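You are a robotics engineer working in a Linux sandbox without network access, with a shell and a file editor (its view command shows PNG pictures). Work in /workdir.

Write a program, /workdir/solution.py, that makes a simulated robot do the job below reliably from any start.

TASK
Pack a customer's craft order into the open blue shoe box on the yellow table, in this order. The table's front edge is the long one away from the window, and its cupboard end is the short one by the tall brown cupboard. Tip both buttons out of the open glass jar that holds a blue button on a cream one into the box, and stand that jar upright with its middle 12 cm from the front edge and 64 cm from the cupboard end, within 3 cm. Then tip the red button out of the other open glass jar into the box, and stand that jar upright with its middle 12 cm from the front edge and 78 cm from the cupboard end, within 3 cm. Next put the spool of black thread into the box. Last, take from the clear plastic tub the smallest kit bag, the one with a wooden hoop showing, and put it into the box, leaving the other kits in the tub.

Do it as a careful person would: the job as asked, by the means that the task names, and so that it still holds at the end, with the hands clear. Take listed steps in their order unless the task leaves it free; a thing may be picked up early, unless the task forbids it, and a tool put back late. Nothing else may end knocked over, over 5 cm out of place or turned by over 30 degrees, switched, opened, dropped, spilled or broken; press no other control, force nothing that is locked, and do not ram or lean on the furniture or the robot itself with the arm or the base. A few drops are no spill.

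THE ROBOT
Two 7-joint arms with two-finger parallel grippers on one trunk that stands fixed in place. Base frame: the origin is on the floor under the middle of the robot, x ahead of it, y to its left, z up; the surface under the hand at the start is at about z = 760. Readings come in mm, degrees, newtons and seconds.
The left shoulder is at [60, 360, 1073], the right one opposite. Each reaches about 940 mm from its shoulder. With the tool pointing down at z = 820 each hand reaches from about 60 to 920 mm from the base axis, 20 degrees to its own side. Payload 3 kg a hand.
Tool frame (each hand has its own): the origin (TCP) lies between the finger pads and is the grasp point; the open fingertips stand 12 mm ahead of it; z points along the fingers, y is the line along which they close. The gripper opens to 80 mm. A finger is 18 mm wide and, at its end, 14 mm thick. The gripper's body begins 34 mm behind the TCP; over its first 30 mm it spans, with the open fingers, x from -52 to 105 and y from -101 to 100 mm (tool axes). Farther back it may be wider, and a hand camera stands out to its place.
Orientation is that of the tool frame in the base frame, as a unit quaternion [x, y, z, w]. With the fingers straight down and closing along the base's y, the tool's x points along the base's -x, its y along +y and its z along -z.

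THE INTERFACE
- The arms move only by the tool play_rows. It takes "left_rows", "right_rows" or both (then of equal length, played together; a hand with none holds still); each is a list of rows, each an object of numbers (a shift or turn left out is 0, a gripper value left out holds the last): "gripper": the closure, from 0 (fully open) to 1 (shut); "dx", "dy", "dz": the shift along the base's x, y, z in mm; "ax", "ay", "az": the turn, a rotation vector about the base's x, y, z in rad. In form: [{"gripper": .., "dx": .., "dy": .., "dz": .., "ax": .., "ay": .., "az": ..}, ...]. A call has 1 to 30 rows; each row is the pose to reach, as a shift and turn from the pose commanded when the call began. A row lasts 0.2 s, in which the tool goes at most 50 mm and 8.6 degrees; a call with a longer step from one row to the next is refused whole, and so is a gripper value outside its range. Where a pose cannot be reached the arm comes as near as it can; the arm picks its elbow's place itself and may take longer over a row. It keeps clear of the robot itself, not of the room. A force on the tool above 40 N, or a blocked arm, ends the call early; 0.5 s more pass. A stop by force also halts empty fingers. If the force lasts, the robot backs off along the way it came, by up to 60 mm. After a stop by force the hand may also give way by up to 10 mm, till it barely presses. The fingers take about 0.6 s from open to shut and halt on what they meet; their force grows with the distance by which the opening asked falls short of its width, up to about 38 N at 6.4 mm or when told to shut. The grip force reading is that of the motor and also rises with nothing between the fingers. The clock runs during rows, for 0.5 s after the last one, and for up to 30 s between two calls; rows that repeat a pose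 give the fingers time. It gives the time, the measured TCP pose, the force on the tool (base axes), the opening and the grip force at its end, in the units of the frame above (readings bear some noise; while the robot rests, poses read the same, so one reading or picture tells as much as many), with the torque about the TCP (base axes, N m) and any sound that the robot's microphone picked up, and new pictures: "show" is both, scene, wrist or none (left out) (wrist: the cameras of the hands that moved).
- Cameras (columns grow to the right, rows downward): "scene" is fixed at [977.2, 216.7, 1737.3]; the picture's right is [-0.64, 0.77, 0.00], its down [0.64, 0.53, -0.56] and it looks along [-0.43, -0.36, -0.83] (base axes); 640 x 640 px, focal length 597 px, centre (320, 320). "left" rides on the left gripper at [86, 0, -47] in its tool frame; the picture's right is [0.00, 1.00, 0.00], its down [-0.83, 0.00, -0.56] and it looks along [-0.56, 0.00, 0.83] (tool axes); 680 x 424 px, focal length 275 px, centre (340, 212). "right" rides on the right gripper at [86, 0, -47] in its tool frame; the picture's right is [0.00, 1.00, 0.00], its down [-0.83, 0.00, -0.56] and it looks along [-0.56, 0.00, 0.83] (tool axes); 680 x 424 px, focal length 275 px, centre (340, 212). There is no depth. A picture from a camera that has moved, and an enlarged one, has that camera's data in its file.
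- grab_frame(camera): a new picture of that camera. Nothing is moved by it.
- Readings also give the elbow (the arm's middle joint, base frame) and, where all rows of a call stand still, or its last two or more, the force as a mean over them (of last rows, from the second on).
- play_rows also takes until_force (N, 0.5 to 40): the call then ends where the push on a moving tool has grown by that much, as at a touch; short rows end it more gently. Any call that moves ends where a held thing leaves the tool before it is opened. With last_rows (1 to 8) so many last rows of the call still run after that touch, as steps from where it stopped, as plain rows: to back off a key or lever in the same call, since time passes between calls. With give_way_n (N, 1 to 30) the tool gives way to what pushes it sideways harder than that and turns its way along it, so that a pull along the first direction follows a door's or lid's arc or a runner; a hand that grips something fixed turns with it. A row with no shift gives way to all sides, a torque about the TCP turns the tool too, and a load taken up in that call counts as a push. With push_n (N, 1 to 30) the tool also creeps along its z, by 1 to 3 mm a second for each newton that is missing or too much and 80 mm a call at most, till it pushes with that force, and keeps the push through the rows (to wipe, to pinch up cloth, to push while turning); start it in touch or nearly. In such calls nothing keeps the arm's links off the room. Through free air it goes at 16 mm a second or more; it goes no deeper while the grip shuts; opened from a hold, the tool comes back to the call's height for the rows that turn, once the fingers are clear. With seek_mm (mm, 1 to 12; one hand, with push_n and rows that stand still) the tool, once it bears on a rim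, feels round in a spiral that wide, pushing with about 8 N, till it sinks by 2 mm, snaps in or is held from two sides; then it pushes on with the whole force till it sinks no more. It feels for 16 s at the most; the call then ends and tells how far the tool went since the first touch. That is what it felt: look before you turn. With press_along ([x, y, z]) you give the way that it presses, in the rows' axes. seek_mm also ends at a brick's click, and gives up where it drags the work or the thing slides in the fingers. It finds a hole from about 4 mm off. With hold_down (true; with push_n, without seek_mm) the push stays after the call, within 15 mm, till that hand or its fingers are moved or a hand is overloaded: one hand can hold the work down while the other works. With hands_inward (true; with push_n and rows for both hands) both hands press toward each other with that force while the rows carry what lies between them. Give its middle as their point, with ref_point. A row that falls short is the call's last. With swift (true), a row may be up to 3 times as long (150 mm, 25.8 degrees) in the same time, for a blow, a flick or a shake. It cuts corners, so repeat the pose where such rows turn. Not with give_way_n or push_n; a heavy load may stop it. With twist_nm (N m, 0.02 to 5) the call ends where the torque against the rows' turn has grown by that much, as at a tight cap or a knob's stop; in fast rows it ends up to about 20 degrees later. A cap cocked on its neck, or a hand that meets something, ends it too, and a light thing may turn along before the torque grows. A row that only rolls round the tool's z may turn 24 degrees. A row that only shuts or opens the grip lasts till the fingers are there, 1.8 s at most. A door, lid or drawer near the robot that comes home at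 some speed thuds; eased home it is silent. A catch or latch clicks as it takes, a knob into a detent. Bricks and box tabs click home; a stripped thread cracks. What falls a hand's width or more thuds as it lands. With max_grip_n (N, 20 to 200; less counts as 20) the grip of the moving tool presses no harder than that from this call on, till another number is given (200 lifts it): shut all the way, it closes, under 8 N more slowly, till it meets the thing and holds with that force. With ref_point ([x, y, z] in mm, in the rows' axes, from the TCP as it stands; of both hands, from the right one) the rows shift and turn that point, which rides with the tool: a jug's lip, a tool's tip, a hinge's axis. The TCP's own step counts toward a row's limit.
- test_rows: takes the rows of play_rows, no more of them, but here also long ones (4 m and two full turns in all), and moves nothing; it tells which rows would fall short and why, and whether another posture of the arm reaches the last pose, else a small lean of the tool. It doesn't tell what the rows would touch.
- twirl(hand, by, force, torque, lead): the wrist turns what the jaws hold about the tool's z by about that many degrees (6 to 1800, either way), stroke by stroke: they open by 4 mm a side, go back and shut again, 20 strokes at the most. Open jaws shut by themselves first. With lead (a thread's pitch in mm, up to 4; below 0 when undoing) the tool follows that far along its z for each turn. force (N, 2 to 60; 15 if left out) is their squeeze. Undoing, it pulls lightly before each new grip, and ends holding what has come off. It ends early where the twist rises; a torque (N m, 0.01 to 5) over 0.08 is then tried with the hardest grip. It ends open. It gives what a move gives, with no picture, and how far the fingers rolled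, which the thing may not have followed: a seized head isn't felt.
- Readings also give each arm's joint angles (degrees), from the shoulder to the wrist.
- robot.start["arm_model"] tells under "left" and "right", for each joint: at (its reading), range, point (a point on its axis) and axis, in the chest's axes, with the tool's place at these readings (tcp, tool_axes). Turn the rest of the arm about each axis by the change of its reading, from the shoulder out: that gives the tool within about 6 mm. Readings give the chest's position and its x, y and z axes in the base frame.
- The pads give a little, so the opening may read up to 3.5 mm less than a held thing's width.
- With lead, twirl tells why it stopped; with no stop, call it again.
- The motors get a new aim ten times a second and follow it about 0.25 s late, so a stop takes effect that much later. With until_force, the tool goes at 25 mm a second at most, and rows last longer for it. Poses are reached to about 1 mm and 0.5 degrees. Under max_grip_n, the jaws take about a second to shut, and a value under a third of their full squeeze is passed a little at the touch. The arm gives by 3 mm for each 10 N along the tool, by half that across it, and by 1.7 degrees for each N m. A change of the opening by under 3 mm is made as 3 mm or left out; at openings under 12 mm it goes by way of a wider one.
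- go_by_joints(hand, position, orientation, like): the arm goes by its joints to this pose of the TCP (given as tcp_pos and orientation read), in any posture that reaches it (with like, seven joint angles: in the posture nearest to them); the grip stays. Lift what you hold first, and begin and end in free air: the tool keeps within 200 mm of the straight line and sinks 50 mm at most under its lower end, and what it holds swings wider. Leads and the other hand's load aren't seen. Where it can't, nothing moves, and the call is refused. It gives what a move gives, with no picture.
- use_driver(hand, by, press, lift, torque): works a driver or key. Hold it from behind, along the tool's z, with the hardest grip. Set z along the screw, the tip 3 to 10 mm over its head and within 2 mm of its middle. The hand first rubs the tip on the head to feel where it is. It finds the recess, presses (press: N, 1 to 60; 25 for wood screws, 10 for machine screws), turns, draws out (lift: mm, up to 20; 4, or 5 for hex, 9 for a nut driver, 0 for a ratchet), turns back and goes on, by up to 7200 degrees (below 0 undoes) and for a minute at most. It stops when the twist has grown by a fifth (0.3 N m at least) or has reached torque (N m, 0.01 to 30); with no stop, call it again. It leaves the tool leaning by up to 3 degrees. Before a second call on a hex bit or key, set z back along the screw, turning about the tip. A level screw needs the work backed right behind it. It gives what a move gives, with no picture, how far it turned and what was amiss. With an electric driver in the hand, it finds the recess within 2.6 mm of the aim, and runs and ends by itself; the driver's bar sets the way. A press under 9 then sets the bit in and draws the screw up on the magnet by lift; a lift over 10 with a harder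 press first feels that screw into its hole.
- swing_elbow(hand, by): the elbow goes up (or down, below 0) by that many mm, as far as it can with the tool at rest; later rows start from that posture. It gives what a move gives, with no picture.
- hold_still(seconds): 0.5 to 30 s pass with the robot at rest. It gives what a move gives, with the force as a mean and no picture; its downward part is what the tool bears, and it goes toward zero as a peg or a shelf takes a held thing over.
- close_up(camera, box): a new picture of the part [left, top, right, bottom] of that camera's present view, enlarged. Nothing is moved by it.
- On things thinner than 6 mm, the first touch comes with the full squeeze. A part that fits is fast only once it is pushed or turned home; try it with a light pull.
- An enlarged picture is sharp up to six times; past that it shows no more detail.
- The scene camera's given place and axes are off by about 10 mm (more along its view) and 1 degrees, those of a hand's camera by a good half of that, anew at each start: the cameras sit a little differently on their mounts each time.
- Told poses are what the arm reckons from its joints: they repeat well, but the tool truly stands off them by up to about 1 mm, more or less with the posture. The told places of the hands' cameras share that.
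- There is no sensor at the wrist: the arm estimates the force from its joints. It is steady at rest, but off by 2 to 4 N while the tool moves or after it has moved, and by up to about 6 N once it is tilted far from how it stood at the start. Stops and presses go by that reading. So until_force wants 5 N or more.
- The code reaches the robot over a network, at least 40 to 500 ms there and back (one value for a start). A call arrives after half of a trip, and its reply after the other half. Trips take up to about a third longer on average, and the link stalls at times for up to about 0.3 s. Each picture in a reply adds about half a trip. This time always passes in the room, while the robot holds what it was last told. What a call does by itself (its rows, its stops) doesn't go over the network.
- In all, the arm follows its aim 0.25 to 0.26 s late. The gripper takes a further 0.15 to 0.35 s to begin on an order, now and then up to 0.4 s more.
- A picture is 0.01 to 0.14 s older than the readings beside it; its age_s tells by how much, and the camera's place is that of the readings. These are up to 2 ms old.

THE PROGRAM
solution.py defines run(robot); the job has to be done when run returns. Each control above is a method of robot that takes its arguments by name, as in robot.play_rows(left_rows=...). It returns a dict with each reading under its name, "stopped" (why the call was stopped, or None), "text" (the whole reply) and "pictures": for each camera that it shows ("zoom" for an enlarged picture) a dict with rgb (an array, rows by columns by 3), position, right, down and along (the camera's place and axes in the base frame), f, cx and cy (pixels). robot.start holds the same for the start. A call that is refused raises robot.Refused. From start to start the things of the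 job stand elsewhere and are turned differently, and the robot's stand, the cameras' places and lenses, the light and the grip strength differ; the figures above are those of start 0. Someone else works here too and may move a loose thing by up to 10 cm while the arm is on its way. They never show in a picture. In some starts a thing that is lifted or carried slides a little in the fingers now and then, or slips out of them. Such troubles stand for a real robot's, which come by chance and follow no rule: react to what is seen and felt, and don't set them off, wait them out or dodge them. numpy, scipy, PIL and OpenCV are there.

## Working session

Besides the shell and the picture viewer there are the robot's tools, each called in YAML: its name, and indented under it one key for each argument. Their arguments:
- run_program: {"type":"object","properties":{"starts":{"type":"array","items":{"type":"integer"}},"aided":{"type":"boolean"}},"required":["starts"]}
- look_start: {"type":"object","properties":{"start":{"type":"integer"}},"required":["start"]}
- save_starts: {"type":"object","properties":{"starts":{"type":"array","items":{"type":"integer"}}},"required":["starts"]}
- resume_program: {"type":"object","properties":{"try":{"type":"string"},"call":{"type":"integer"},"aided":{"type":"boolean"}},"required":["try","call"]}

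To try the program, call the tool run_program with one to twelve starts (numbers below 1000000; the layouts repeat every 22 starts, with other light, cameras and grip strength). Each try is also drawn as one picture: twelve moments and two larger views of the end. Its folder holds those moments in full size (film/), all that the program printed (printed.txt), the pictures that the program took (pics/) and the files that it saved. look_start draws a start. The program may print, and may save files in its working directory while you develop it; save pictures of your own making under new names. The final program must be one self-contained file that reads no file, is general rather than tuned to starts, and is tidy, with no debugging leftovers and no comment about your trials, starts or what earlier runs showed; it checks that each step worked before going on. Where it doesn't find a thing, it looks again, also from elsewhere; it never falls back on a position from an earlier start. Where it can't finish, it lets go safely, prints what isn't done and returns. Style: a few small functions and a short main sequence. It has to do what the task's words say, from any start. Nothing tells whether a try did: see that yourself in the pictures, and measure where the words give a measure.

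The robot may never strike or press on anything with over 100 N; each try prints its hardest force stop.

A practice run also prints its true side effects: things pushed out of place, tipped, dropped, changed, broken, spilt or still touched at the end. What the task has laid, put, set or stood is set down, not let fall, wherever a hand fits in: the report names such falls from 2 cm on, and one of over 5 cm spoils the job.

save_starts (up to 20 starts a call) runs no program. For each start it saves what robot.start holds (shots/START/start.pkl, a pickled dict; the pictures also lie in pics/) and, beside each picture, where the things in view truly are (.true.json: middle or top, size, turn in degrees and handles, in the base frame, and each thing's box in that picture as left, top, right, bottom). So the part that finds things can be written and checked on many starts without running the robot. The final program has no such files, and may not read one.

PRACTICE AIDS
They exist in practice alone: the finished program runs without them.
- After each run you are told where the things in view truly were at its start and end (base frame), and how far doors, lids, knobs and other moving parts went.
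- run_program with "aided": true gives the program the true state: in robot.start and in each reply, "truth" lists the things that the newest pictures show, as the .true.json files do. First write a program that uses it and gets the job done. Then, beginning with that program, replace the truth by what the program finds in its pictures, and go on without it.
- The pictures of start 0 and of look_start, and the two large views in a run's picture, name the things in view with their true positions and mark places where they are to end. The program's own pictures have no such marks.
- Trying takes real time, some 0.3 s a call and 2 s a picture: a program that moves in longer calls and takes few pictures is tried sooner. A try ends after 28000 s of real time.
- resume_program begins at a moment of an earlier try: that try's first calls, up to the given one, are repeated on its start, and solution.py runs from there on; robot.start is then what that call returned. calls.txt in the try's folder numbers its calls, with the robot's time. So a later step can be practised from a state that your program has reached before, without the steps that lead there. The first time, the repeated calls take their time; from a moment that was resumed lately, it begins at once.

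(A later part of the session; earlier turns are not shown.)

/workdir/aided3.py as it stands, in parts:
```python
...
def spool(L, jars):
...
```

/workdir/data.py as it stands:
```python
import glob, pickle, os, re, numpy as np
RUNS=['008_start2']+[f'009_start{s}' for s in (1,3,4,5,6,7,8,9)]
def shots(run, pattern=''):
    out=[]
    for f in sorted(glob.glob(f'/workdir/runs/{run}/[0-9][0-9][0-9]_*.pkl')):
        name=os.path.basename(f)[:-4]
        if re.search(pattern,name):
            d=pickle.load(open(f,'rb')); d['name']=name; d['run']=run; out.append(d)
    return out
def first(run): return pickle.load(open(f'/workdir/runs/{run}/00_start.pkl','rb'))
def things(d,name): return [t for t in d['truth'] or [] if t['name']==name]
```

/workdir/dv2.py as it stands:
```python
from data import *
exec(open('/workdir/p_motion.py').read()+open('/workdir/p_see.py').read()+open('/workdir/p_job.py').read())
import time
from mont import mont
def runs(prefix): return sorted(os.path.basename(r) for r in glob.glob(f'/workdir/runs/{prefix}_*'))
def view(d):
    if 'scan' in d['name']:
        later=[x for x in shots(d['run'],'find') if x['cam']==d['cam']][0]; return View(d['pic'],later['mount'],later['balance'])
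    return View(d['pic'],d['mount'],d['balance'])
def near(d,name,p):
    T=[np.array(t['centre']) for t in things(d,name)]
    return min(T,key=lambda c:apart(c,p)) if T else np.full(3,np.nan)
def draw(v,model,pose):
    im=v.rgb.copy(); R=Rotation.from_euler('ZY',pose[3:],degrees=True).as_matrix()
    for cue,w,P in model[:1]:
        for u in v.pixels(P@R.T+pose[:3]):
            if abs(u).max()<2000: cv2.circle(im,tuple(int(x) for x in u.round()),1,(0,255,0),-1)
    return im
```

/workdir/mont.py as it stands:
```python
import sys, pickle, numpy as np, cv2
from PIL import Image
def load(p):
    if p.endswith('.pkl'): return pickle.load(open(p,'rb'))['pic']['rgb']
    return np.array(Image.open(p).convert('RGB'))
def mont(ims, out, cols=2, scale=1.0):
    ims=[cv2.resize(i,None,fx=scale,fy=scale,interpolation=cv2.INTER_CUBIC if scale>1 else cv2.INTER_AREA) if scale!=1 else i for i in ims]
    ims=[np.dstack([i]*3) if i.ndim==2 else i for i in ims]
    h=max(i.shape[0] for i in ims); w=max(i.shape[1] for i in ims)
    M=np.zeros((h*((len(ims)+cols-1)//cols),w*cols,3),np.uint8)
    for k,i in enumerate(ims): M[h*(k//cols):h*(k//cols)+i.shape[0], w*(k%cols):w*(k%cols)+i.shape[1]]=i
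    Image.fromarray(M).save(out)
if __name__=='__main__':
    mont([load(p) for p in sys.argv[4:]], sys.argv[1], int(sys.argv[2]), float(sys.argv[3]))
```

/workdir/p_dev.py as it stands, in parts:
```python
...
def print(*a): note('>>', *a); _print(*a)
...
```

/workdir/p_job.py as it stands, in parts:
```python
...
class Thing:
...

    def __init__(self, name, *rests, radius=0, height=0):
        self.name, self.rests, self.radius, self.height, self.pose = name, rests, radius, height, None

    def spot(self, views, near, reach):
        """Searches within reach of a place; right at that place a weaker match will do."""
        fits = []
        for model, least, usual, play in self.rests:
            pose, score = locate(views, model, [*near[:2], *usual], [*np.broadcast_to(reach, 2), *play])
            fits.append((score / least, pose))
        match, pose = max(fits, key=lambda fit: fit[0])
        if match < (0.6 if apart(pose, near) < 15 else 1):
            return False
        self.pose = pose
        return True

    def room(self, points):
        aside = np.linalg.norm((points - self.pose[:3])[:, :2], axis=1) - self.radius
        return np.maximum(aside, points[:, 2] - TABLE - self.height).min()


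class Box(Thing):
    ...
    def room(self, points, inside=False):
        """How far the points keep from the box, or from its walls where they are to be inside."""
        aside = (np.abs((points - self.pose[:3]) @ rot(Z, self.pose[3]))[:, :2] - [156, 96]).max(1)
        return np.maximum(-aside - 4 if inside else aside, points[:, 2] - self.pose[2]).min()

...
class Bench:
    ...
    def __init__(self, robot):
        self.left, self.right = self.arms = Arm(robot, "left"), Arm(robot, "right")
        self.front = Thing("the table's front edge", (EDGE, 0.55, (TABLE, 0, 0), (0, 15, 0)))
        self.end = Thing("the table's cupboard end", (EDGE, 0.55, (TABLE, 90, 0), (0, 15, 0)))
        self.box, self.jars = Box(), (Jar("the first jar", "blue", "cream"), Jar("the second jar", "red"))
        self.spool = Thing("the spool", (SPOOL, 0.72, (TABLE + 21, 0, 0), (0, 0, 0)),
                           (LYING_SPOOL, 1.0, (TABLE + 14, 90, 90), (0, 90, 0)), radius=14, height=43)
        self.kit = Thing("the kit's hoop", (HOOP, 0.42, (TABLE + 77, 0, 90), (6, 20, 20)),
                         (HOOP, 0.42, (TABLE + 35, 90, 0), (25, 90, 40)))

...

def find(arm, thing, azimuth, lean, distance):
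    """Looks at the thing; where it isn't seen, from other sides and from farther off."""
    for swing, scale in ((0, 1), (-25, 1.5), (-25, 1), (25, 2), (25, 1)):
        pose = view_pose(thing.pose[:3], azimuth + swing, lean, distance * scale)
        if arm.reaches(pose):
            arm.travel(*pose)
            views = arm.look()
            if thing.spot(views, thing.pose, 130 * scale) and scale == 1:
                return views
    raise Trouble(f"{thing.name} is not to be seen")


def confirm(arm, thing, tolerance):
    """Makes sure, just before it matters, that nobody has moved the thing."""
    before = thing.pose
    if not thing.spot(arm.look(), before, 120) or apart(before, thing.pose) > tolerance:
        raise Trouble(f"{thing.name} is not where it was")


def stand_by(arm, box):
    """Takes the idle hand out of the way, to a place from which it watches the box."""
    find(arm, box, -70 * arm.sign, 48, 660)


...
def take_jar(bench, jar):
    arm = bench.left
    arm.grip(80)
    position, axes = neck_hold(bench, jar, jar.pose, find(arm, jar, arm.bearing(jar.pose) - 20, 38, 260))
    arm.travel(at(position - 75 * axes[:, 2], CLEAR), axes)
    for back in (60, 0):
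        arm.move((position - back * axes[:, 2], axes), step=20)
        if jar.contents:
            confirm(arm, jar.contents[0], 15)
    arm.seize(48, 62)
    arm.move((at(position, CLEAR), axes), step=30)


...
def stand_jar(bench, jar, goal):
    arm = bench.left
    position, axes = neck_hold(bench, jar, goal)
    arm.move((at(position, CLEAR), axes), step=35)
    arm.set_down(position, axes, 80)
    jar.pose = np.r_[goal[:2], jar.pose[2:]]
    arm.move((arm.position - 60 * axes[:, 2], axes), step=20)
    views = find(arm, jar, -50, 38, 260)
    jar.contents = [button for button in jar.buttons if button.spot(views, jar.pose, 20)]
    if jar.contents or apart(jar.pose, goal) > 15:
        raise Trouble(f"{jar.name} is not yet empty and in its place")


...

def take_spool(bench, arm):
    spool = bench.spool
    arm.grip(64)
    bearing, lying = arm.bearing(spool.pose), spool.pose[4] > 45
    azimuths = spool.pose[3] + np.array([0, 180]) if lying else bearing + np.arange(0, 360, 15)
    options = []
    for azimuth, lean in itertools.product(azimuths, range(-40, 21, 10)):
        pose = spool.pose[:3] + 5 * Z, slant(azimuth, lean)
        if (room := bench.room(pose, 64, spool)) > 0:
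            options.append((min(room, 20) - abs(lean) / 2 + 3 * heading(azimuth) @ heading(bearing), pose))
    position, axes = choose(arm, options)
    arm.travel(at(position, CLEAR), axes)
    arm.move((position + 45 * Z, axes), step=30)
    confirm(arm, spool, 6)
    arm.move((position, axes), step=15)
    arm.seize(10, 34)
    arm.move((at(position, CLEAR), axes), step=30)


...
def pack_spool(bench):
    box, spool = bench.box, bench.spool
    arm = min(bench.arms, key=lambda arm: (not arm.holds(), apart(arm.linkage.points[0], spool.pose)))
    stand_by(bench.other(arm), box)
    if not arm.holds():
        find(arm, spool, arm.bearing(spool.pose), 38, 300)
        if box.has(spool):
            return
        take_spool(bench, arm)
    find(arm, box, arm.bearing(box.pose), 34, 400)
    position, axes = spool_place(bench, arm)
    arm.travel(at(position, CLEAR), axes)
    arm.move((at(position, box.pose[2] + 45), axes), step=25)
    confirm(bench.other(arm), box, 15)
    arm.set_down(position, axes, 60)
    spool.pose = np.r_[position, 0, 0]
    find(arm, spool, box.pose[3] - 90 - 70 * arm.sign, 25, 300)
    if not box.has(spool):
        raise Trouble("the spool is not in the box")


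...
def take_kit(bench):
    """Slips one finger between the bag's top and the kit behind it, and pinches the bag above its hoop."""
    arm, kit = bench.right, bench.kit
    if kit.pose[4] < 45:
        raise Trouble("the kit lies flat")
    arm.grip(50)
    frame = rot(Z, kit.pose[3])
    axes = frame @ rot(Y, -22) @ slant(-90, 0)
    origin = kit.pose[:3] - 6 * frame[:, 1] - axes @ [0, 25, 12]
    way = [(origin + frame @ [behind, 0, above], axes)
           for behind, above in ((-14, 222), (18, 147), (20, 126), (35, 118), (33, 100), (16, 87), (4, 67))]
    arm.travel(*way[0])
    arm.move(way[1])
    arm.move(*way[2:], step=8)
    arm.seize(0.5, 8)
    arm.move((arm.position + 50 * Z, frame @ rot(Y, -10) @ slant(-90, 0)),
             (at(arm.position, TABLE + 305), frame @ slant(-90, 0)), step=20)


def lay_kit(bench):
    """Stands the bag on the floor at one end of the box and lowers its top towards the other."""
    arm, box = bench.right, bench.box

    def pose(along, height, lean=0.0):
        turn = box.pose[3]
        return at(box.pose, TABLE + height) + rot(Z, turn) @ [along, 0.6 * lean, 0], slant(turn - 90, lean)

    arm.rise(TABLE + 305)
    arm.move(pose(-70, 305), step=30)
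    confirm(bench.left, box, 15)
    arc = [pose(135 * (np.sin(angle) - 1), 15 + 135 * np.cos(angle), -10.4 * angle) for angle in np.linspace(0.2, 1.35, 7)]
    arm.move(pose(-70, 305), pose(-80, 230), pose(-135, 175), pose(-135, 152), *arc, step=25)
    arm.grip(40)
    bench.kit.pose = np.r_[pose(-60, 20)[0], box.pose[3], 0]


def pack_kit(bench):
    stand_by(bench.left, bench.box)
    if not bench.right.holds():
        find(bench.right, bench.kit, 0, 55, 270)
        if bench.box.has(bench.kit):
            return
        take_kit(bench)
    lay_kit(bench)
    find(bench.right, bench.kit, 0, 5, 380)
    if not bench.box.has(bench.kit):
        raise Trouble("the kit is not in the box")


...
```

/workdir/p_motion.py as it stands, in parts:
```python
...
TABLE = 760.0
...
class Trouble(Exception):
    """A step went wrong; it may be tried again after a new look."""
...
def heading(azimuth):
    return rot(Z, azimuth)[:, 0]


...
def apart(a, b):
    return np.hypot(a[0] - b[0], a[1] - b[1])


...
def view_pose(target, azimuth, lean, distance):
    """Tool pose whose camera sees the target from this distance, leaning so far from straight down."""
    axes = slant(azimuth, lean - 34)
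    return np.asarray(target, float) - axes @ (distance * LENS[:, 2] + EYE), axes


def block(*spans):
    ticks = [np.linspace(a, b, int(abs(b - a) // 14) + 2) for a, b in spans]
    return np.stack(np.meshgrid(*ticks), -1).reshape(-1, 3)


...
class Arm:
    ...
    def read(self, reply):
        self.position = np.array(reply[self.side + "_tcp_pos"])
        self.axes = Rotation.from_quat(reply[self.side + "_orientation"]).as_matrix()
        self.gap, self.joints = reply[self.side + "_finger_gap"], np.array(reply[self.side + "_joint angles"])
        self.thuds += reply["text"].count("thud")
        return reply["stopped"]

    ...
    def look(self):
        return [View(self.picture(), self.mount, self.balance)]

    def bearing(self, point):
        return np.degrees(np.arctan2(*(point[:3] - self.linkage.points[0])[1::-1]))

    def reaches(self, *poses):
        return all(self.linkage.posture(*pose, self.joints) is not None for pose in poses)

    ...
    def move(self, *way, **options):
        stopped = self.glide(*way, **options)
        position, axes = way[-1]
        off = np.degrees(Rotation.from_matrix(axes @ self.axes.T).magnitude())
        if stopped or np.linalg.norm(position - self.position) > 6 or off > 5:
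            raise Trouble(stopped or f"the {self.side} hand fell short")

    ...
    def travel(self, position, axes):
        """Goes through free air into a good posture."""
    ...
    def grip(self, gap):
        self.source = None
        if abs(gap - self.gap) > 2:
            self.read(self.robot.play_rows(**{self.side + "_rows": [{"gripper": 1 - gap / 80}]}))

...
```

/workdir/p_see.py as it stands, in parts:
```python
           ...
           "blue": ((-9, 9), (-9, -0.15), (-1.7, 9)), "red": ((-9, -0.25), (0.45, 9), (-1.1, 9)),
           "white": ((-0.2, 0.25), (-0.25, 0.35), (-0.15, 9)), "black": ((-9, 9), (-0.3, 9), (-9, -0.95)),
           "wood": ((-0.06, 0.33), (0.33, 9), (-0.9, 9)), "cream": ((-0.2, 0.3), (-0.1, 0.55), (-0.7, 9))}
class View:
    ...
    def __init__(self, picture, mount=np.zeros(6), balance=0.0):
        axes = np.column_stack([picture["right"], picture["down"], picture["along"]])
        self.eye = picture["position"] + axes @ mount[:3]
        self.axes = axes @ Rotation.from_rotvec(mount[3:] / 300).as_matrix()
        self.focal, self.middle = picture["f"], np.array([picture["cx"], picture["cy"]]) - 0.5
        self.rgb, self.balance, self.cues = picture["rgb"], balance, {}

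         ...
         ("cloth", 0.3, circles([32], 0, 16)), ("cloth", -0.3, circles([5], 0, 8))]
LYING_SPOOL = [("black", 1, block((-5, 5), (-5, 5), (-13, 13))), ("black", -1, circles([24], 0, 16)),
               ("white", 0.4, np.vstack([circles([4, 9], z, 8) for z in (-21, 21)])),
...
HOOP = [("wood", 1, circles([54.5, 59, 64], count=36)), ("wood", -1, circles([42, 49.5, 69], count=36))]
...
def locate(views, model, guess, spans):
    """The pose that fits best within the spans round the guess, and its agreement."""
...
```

```bash
cd /workdir && cat > t3.py <<'EOF'
from dv2 import *
from multiprocessing import Pool
def job(run):
    L=[]
    S=shots(run,'run-run')[:5]; t=things(S[0],'dream catcher kit')[0]; c=np.array(t['centre']); V=[view(d) for d in S]
    for pair in ((0,),(0,1),(1,2),(0,3),(0,4),(2,4)):
        o=[]
        for play in ((6,20,20),(0,20,20)):
            p,s=locate([V[i] for i in pair],HOOP,[c[0]+20,c[1]-30,837.5,0,90],[130,130,*play]); o.append(f'{s:.2f} {(p[:3]-c-[-6,12,-22.5]).round(1)} {p[3:].round()}')
        L.append(f"{run} {pair} "+' | '.join(o))
    return '\n'.join(L)+f"\n{t}"
print('\n'.join(Pool(5).map(job,runs('014'))))
EOF
time python3 t3.py
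```

```text
014_start0 (0,) 0.64 [ 1.8 -0.4 -1.6] [-3. 94.] | 0.63 [-0.3 -0.5  0. ] [-3. 92.]
014_start0 (0, 1) 0.63 [ 0.3 -0.4 -1.4] [-1. 95.] | 0.61 [-2.5  0.7  0. ] [ 1. 94.]
014_start0 (1, 2) 0.64 [-0.6  0.2 -1. ] [-1. 95.] | 0.63 [-0.8  0.4  0. ] [-0. 94.]
014_start0 (0, 3) 0.60 [-0.6 -0.2 -0.9] [-1. 95.] | 0.60 [-1.5  0.1  0. ] [-1. 95.]
014_start0 (0, 4) 0.59 [-2.1  0.5 -0.4] [-1. 94.] | 0.59 [-1.9  0.3  0. ] [-1. 94.]
014_start0 (2, 4) 0.61 [-1.8  0.4 -1.1] [-2. 94.] | 0.60 [-0.9 -0.1  0. ] [ 0. 93.]
{'name': 'dream catcher kit', 'centre': [759.0, -414.0, 860.0], 'size': [162.0, 24.0, 193.0], 'yaw': -90.0, 'tilt': 8, 'foot_top_z': [763.0, 957.0]}
014_start2 (0,) 0.72 [-2.   2.2  1.2] [-3. 91.] | 0.72 [-0.8  2.   0. ] [-1. 92.]
014_start2 (0, 1) 0.72 [ 0.7  1.9 -0.3] [-2. 94.] | 0.72 [0.1 2.1 0. ] [-1. 93.]
014_start2 (1, 2) 0.72 [0.  1.9 0.2] [-0. 94.] | 0.72 [0.1 2.1 0. ] [-1. 94.]
014_start2 (0, 3) 0.69 [0.  1.9 0.6] [-1. 95.] | 0.69 [0.6 1.8 0. ] [-1. 95.]
014_start2 (0, 4) 0.69 [-0.   1.8  0.4] [-1. 95.] | 0.69 [0.2 1.8 0. ] [-1. 95.]
014_start2 (2, 4) 0.70 [0.1 1.5 0.8] [-0. 96.] | 0.69 [0.2 1.9 0. ] [-1. 95.]
{'name': 'dream catcher kit', 'centre': [809.0, -364.0, 860.0], 'size': [162.0, 24.0, 193.0], 'yaw': -90.0, 'tilt': 8, 'foot_top_z': [763.0, 957.0]}
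014_start4 (0,) 0.70 [ 0.6  0.4 -0. ] [-3. 95.] | 0.70 [-0.4  0.6  0. ] [-4. 92.]
014_start4 (0, 1) 0.70 [ 1.2  0.3 -0.4] [-2. 94.] | 0.70 [0.7 0.3 0. ] [-3. 95.]
014_start4 (1, 2) 0.71 [-0.6  1.2  0.6] [-0. 94.] | 0.71 [-0.4  1.4  0. ] [-1. 95.]
014_start4 (0, 3) 0.66 [-0.2  0.6 -0.1] [-1. 95.] | 0.66 [-0.2  0.7  0. ] [-1. 95.]
014_start4 (0, 4) 0.67 [-0.1  0.3 -0.4] [-1. 96.] | 0.67 [-0.   0.4  0. ] [-1. 96.]
014_start4 (2, 4) 0.69 [-0.3  1.   0.5] [ 0. 95.] | 0.68 [0.1 1.2 0. ] [ 1. 95.]
{'name': 'dream catcher kit', 'centre': [759.0, -314.0, 860.0], 'size': [162.0, 24.0, 193.0], 'yaw': -90.0, 'tilt': 8, 'foot_top_z': [763.0, 957.0]}
014_start6 (0,) 0.64 [ 2.3 -2.  -1.7] [-4. 93.] | 0.63 [-1.4 -1.3  0. ] [-2. 94.]
014_start6 (0, 1) 0.63 [-2.1 -1.4  0.1] [-1. 94.] | 0.63 [-1.8 -1.4  0. ] [-1. 94.]
014_start6 (1, 2) 0.65 [-1.5 -1.7 -0.1] [-1. 94.] | 0.65 [-1.8 -1.6  0. ] [-1. 94.]
014_start6 (0, 3) 0.61 [-0.1 -0.7 -1.4] [-1. 95.] | 0.61 [-1.4 -0.6  0. ] [-1. 95.]
014_start6 (0, 4) 0.60 [-0.6 -1.2 -1.1] [-1. 94.] | 0.60 [-1.7 -1.   0. ] [-1. 94.]
014_start6 (2, 4) 0.62 [-0.6 -1.  -0.8] [-1. 94.] | 0.62 [-1.  -0.7  0. ] [-0. 93.]
{'name': 'dream catcher kit', 'centre': [759.0, -414.0, 860.0], 'size': [162.0, 24.0, 193.0], 'yaw': -90.0, 'tilt': 8, 'foot_top_z': [763.0, 957.0]}
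014_start7 (0,) 0.72 [ 2.3  0.8 -1.6] [-6. 94.] | 0.71 [-0.1  0.9  0. ] [-4. 94.]
014_start7 (0, 1) 0.72 [ 1.6 -0.1 -1.6] [-2. 96.] | 0.72 [-0.3  1.   0. ] [-1. 95.]
014_start7 (1, 2) 0.74 [ 0.1  1.  -0.6] [-1. 95.] | 0.74 [-0.2  0.9  0. ] [-1. 95.]
014_start7 (0, 3) 0.69 [ 0.   0.7 -0.1] [-1. 96.] | 0.69 [0.1 0.7 0. ] [-1. 96.]
014_start7 (0, 4) 0.69 [ 0.1  0.7 -0.8] [-1. 96.] | 0.68 [-0.4  0.8  0. ] [-1. 96.]
014_start7 (2, 4) 0.70 [-0.1  1.  -0.3] [-1. 96.] | 0.70 [-0.2  0.9  0. ] [-1. 96.]
{'name': 'dream catcher kit', 'centre': [709.0, -314.0, 860.0], 'size': [162.0, 24.0, 193.0], 'yaw': -90.0, 'tilt': 8, 'foot_top_z': [763.0, 957.0]}
real	0m9.776s
user	0m16.733s
sys	0m2.297s
```

```bash
cd /workdir && for r in runs/013_*; do echo $r; grep -E "take_kit|lay_kit|pack_kit" $r/log.txt | cut -c1-150; done | head -120
```

```text
runs/013_start1
#89 pack_kit-find go_b r t=180.4 p=[579,-350,978] Fz=-1.3 gap=80.0/0.1 q=[-17,-3,19,145,2,17,-1] 
#90 pack_kit-find look right
#91 pack_kit-take_kit play r t=182.2 p=[579,-351,979] Fz=-1.4 gap=50.0/0.1 q=[-17,-3,19,145,3,17,-1] 
#92 pack_kit-take_kit go_b r t=185.1 p=[658,-357,1062] Fz=-0.1 gap=50.0/0.1 q=[-20,0,20,127,0,30,89] 
#93 pack_kit-take_kit play r t=186.7 p=[690,-356,987] Fz=-0.1 gap=50.0/0.0 q=[-18,12,18,124,-8,21,95] 
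#94 pack_kit-take_kit play r t=190.3 p=[676,-357,907] Fz=0.0 gap=50.0/0.1 q=[-13,19,12,128,-15,11,100] 
#95 take_kit-seize play r t=191.8 p=[676,-357,907] Fz=0.0 gap=1.6/21.2 q=[-13,19,12,128,-14,11,100] 
#96 pack_kit-take_kit play r t=194.2 p=[676,-357,1064] Fz=-2.5 gap=1.2/20.9 q=[-15,12,17,103,-4,64,92] 
#97 pack_kit-lay_kit play r t=197.3 p=[482,-200,1065] Fz=-2.9 gap=1.6/21.1 q=[-3,-17,22,137,8,59,14] 
#98 lay_kit-confirm look left kit[477,-201,1014]
#99 pack_kit-lay_kit play r t=203.2 p=[490,-132,805] Fz=-1.3 gap=1.6/20.8 q=[0,25,24,130,-7,39,30] 
#100 pack_kit-lay_kit play r t=204.5 p=[490,-132,804] Fz=-2.0 gap=39.6/0.2 q=[0,25,24,130,-7,39,30] 
#102 pack_kit-find go_b r t=208.4 p=[500,-189,1076] Fz=-1.3 gap=39.6/0.0 q=[-6,4,25,110,7,92,17] 
#103 pack_kit-find look right button[528,-196,766]t180 button[523,-160,766] spool[511,-60,785] kit[480,-170,775]
runs/013_start10
#89 pack_kit-find go_b r t=200.5 p=[629,-403,979] Fz=-1.7 gap=79.9/0.1 q=[2,4,-6,135,6,19,-9] 
#90 pack_kit-find look right
#91 pack_kit-take_kit play r t=202.9 p=[629,-403,979] Fz=-1.7 gap=50.0/0.0 q=[2,4,-6,135,6,19,-9] 
#92 pack_kit-take_kit go_b r t=206.2 p=[708,-405,1062] Fz=1.4 gap=50.0/0.0 q=[3,8,-8,116,2,33,87] 
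#93 pack_kit-take_kit play r t=207.8 p=[740,-408,987] Fz=0.9 gap=50.0/0.1 q=[2,19,-6,112,6,25,84] 
#94 pack_kit-take_kit play r t=211.7 p=[726,-407,907] Fz=0.9 gap=50.0/0.0 q=[2,25,-5,117,8,15,83] 
#95 take_kit-seize play r t=213.9 p=[726,-407,907] Fz=0.9 gap=1.6/28.2 q=[2,25,-5,117,8,15,83] 
#96 pack_kit-take_kit play r t=216.6 p=[726,-406,1065] Fz=-3.4 gap=1.9/28.2 q=[3,21,-9,90,3,68,86] 
#97 pack_kit-lay_kit play r t=220.2 p=[547,-302,1065] Fz=-1.1 gap=1.6/27.8 q=[7,-9,0,130,0,59,0] 
#98 lay_kit-confirm look left kit[552,-305,1014]
#99 pack_kit-lay_kit play r t=226.6 p=[548,-235,805] Fz=-0.6 gap=1.6/28.0 q=[11,25,2,125,0,42,6] 
#100 pack_kit-lay_kit play r t=228.1 p=[548,-235,805] Fz=-1.1 gap=39.7/0.1 q=[11,25,2,125,0,42,6] 
#102 pack_kit-find go_b r t=232.4 p=[564,-293,1076] Fz=0.2 gap=39.7/0.0 q=[7,11,0,100,3,96,5] 
#103 pack_kit-find look right button[623,-321,766] button[609,-294,766] spool[556,-162,785] kit[537,-262,779]
runs/013_start12
#101 pack_kit-find go_b r t=181.2 p=[630,-403,977] Fz=1.6 gap=79.9/0.1 q=[-3,4,0,135,5,18,-8] 
#102 pack_kit-find look right
#103 pack_kit-take_kit play r t=182.9 p=[630,-403,977] Fz=0.9 gap=49.9/0.2 q=[-3,4,0,135,4,18,-8] 
#104 pack_kit-take_kit go_b r t=185.9 p=[709,-408,1062] Fz=0.4 gap=49.9/0.0 q=[-1,8,-2,116,3,33,82] 
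#105 pack_kit-take_kit play r t=187.1 p=[740,-407,987] Fz=1.9 gap=49.9/0.0 q=[-1,19,-2,112,5,25,81] 
#106 pack_kit-take_kit play r t=190.7 p=[727,-409,906] Fz=2.7 gap=49.9/0.1 q=[-2,25,-1,117,7,15,79] 
#107 take_kit-seize play r t=192.6 p=[727,-409,906] Fz=4.0 gap=1.7/22.5 q=[-2,25,-1,117,7,15,79] 
#108 pack_kit-take_kit play r t=195.0 p=[726,-409,1065] Fz=0.2 gap=1.4/22.0 q=[0,21,-5,90,2,68,84] 
#109 pack_kit-lay_kit play r t=198.0 p=[536,-230,1065] Fz=-0.6 gap=1.7/22.4 q=[8,-9,6,129,1,58,12] 
#110 lay_kit-confirm look left kit[531,-232,1010]
#111 pack_kit-lay_kit play r t=203.8 p=[539,-161,805] Fz=0.8 gap=1.9/22.3 q=[11,27,10,123,0,43,18] 
#112 pack_kit-lay_kit play r t=205.0 p=[538,-161,805] Fz=0.0 gap=39.8/0.1 q=[11,27,10,123,0,43,18] 
#114 pack_kit-find go_b r t=208.8 p=[551,-218,1075] Fz=-0.9 gap=39.8/0.1 q=[5,11,8,100,5,95,13] 
#115 pack_kit-find look right button[609,-192,766] button[552,-216,766]t180 kit[527,-197,776]
runs/013_start13
#93 pack_kit-find go_b r t=188.5 p=[631,-353,977] Fz=1.1 gap=80.0/0.0 q=[7,4,-7,136,0,18,0] 
#94 pack_kit-find look right
#95 pack_kit-take_kit play r t=190.5 p=[631,-353,977] Fz=1.0 gap=50.0/0.1 q=[7,4,-7,136,1,18,0] 
#96 pack_kit-take_kit go_b r t=193.6 p=[710,-356,1061] Fz=-0.6 gap=50.0/0.1 q=[25,9,-25,116,5,33,90] 
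#97 pack_kit-take_kit play r t=195.1 p=[742,-356,986] Fz=-1.4 gap=50.0/0.1 q=[24,21,-24,112,15,26,82] 
#98 pack_kit-take_kit play r t=198.8 p=[727,-356,907] Fz=2.1 gap=50.0/0.0 q=[21,27,-19,116,21,15,78] 
#99 take_kit-seize play r t=200.6 p=[727,-356,907] Fz=2.0 gap=1.6/32.4 q=[21,27,-19,116,21,16,78] 
#100 pack_kit-take_kit play r t=203.1 p=[727,-357,1065] Fz=-1.4 gap=1.4/32.5 q=[22,23,-26,90,10,69,86] 
#101 pack_kit-lay_kit play r t=206.3 p=[531,-199,1064] Fz=-0.2 gap=1.6/32.6 q=[32,-7,-12,128,-2,59,20] 
#102 lay_kit-confirm look left kit[546,-200,1009]
#103 pack_kit-lay_kit play r t=212.3 p=[540,-132,805] Fz=1.0 gap=2.0/33.1 q=[33,28,-9,120,14,44,13] 
#104 pack_kit-lay_kit play r t=213.7 p=[540,-132,805] Fz=0.4 gap=40.0/0.0 q=[33,28,-9,120,14,44,13] 
#106 pack_kit-find go_b r t=217.7 p=[550,-190,1076] Fz=0.9 gap=40.0/0.0 q=[28,12,-13,99,9,96,13] 
#107 pack_kit-find look right button[558,-269,766]t180 button[601,-262,766] button[571,-102,766]t180 kit[539,-160,776]
runs/013_start5
#89 pack_kit-find go_b r t=173.7 p=[634,-406,975] Fz=-0.7 gap=59.5/0.0 q=[8,5,-12,134,8,19,-10] 
#90 pack_kit-find look right
#91 pack_kit-take_kit play r t=175.4 p=[633,-406,975] Fz=-0.6 gap=49.7/0.0 q=[8,5,-12,135,7,19,-10] 
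#92 pack_kit-take_kit go_b r t=178.5 p=[708,-406,1063] Fz=-0.1 gap=49.7/0.0 q=[9,8,-14,116,4,33,86] 
#93 pack_kit-take_kit play r t=179.8 p=[741,-408,988] Fz=-1.4 gap=49.7/0.0 q=[7,20,-12,112,9,26,82] 
#94 pack_kit-take_kit play r t=183.4 p=[726,-407,909] Fz=0.5 gap=49.7/0.0 q=[6,25,-9,117,13,15,79] 
#95 take_kit-seize play r t=184.9 p=[726,-407,908] Fz=0.6 gap=1.8/29.9 q=[6,25,-9,117,13,15,79] 
#96 pack_kit-take_kit play r t=187.3 p=[726,-407,1065] Fz=-1.3 gap=1.8/30.5 q=[7,22,-14,90,6,68,85] 
#97 pack_kit-lay_kit play r t=190.3 p=[514,-356,1064] Fz=0.1 gap=1.8/30.5 q=[10,-15,-9,136,-3,58,2] 
#98 lay_kit-confirm look left kit[524,-355,1015]
#99 pack_kit-lay_kit play r t=196.1 p=[522,-289,805] Fz=0.3 gap=1.4/29.8 q=[13,21,-5,133,6,39,2] 
#100 pack_kit-lay_kit play r t=197.3 p=[522,-289,805] Fz=-0.1 gap=39.5/0.1 q=[13,21,-5,133,6,39,2] 
#102 pack_kit-find go_b r t=201.1 p=[532,-345,1075] Fz=-1.4 gap=39.5/0.0 q=[10,5,-9,108,1,94,0] 
#103 pack_kit-find look right button[563,-361,766] kit[519,-320,776]
runs/013_start6
#93 pack_kit-find go_b r t=179.0 p=[628,-402,977] Fz=3.3 gap=80.0/0.0 q=[1,4,-5,136,6,18,-9] 
#94 pack_kit-find look right
#95 pack_kit-take_kit play r t=180.6 p=[628,-402,977] Fz=3.3 gap=49.9/0.1 q=[1,4,-5,136,6,18,-9] 
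#96 pack_kit-take_kit go_b r t=183.8 p=[719,-403,1056] Fz=0.6 gap=49.9/0.1 q=[27,12,-32,114,8,33,89] 
#97 pack_kit-take_kit play r t=185.0 p=[751,-408,982] Fz=1.8 gap=49.9/0.1 q=[22,24,-27,109,17,27,83] 
#98 pack_kit-take_kit play r t=188.6 p=[736,-405,902] Fz=4.1 gap=50.2/0.7 q=[18,29,-21,114,23,17,78] 
#99 take_kit-seize play r t=189.8 p=[737,-406,901] Fz=3.3 gap=2.0/23.2 q=[18,29,-21,113,23,17,78] 
#100 pack_kit-take_kit play r t=192.2 p=[737,-407,1065] Fz=-0.8 gap=1.7/23.1 q=[18,25,-28,86,12,70,87] 
#101 pack_kit-lay_kit play r t=195.2 p=[488,-209,1065] Fz=1.8 gap=1.7/22.9 q=[36,-16,-16,136,-5,59,44] 
#102 lay_kit-confirm look left kit[486,-221,1019]
#103 pack_kit-lay_kit play r t=201.0 p=[519,-149,806] Fz=5.2 gap=1.7/23.2 q=[35,25,-12,127,23,41,24] 
#104 pack_kit-lay_kit play r t=202.2 p=[518,-150,804] Fz=3.0 gap=39.4/0.0 q=[35,25,-12,127,23,40,24] 
#106 pack_kit-find go_b r t=206.0 p=[509,-200,1075] Fz=0.2 gap=39.7/0.1 q=[32,5,-17,109,8,93,13] 
#107 pack_kit-find look right box[514,-140,818] button[525,-141,766] button[536,-169,766] button[554,-147,766] spool[567,-91,785] kit[502,-182,1005]
#108 pack_kit-find go_b r t=208.0 p=[492,-201,1265] Fz=0.9 gap=39.7/0.1 q=[29,-2,-17,91,17,113,41] 
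#109 pack_kit-find look right kit[493,-181,1196]
#110 pack_kit-find go_b r t=210.0 p=[508,-208,1076] Fz=2.3 gap=39.7/0.0 q=[28,1,-16,115,17,88,32] 
#111 pack_kit-find look right button[528,-139,766] button[540,-166,766] button[556,-144,766] spool[567,-91,786]t1 kit[511,-146,805]
```

```bash
cd /workdir && cp p_job.py p_job_013.py && cp p_see.py p_see_013.py && python3 - <<'EOF'
import re
s=open('p_see.py').read()
s=s.replace('''"black": ((-9, 9), (-0.3, 9), (-9, -0.95)),''','''"black": ((-0.45, 9), (-0.3, 1.05), (-9, -0.95)),''')
old=s[s.index('LYING_SPOOL = '):s.index('HOOP = ')]
new='''THREAD, FLANGES = block((-10, -10), (-5, 5), (-11, 11)), np.vstack([block((-12, -12), (-4, 4), (z, z)) for z in (-20, 20)])
BESIDE = np.vstack([block((0, 0), (y, y), (-14, 14)) for y in (-22, 22)])
LYING_SPOOL = [("black", 0.5, THREAD), ("black", -0.5, np.vstack([FLANGES, FLANGES * [1, 1, 1.4], BESIDE])),
               ("white", 0.5, FLANGES), ("white", -0.5, np.vstack([THREAD, BESIDE])),
               ("cloth", 0.3, BESIDE), ("cloth", -0.3, np.vstack([THREAD, FLANGES]))]
'''
s=s.replace(old,new)
open('p_see.py','w').write(s)

s=open('p_job.py').read()
old=s[s.index('    def __init__(self, name, *rests'):s.index('    def room(self, points):')]
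new='''    def __init__(self, name, *rests, radius=0, height=0):
        self.name, self.rests, self.radius, self.height = name, rests, radius, height
        self.rest, self.pose = rests[0], None

    def spot(self, views, near, reach):
        """Searches within reach of a place, where a weaker match will do; it takes two views to tell rests apart."""
        fits = []
        for rest in self.rests if len(views) > 1 else [self.rest]:
            model, least, usual, play = rest
            pose, score = locate(views, model, [*near[:2], *usual], [*np.broadcast_to(reach, 2), *play])
            fits.append((score / least, rest, pose))
        match, rest, pose = max(fits, key=lambda fit: fit[0])
        if match < (0.6 if apart(pose, near) < 15 else 1):
            return False
        self.rest, self.pose = rest, pose
        return True

'''
s=s.replace(old,new)
s=s.replace("(LYING_SPOOL, 1.0,","(LYING_SPOOL, 0.75,").replace("(HOOP, 0.42, (TABLE + 77, 0, 90), (6, 20, 20))","(HOOP, 0.42, (TABLE + 77, 0, 92), (4, 20, 20))")
old=s[s.index('def find(arm'):s.index('def confirm(')]
new='''def find(arm, thing, azimuths, lean, distance):
    """Looks at the thing along these azimuths; where it isn't seen, from other sides and from farther off."""
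    for swing, scale in ((0, 1), (-25, 1.5), (-25, 1), (25, 2), (25, 1)):
        views = []
        for azimuth in azimuths:
            if arm.reaches(pose := view_pose(thing.pose[:3], azimuth + swing, lean, distance * scale)):
                arm.travel(*pose)
                views += arm.look()
        if len(views) == len(azimuths) and thing.spot(views, thing.pose, 130 * scale) and scale == 1:
            return views
    raise Trouble(f"{thing.name} is not to be seen")


'''
s=s.replace(old,new)
s=s.replace("find(arm, box, -70 * arm.sign, 48, 660)","find(arm, box, [-70 * arm.sign], 48, 660)")
s=s.replace("find(arm, jar, arm.bearing(jar.pose) - 20, 38, 260)","find(arm, jar, [arm.bearing(jar.pose) - 20], 38, 260)")
s=s.replace("find(arm, jar, -50, 38, 260)","find(arm, jar, [-50], 38, 260)")
s=s.replace("find(arm, spool, arm.bearing(spool.pose), 38, 300)","find_spool(arm, spool)")
s=s.replace("find(arm, box, arm.bearing(box.pose), 34, 400)","find(arm, box, [arm.bearing(box.pose)], 34, 400)")
s=s.replace('''    spool.pose = np.r_[position, 0, 0]
    find(arm, spool, box.pose[3] - 90 - 70 * arm.sign, 25, 300)
''','''    spool.pose = np.r_[position + 15 * heading(box.pose[3]), 0, 0]
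    find_spool(arm, spool)
''')
s=s.replace('''def take_spool(bench, arm):''','''def find_spool(arm, spool):
    find(arm, spool, arm.bearing(spool.pose) + np.array([25, -25]), 36, 300)


def take_spool(bench, arm):''')
s=s.replace("((-14, 222), (18, 147), (20, 126), (35, 118), (33, 100), (16, 87), (4, 67))","((-14, 222), (6, 147), (8, 122), (38, 118), (36, 100), (18, 87), (4, 67))")
s=s.replace('''    arm.grip(40)
    bench.kit.pose''','''    arm.grip(54)
    arm.move(pose(15, 100, -14), step=15)
    bench.kit.pose''')
s=s.replace("find(bench.right, bench.kit, 0, 55, 270)","find(bench.right, bench.kit, [-35, 20], 55, 280)")
s=s.replace("find(bench.right, bench.kit, 0, 5, 380)","find(bench.right, bench.kit, [-20, 20], 15, 380)")
open('p_job.py','w').write(s)
EOF
cat p_motion.py p_see.py p_job.py p_dev.py > solution.py; python3 -c "import solution"
```

```text
(no output)
```

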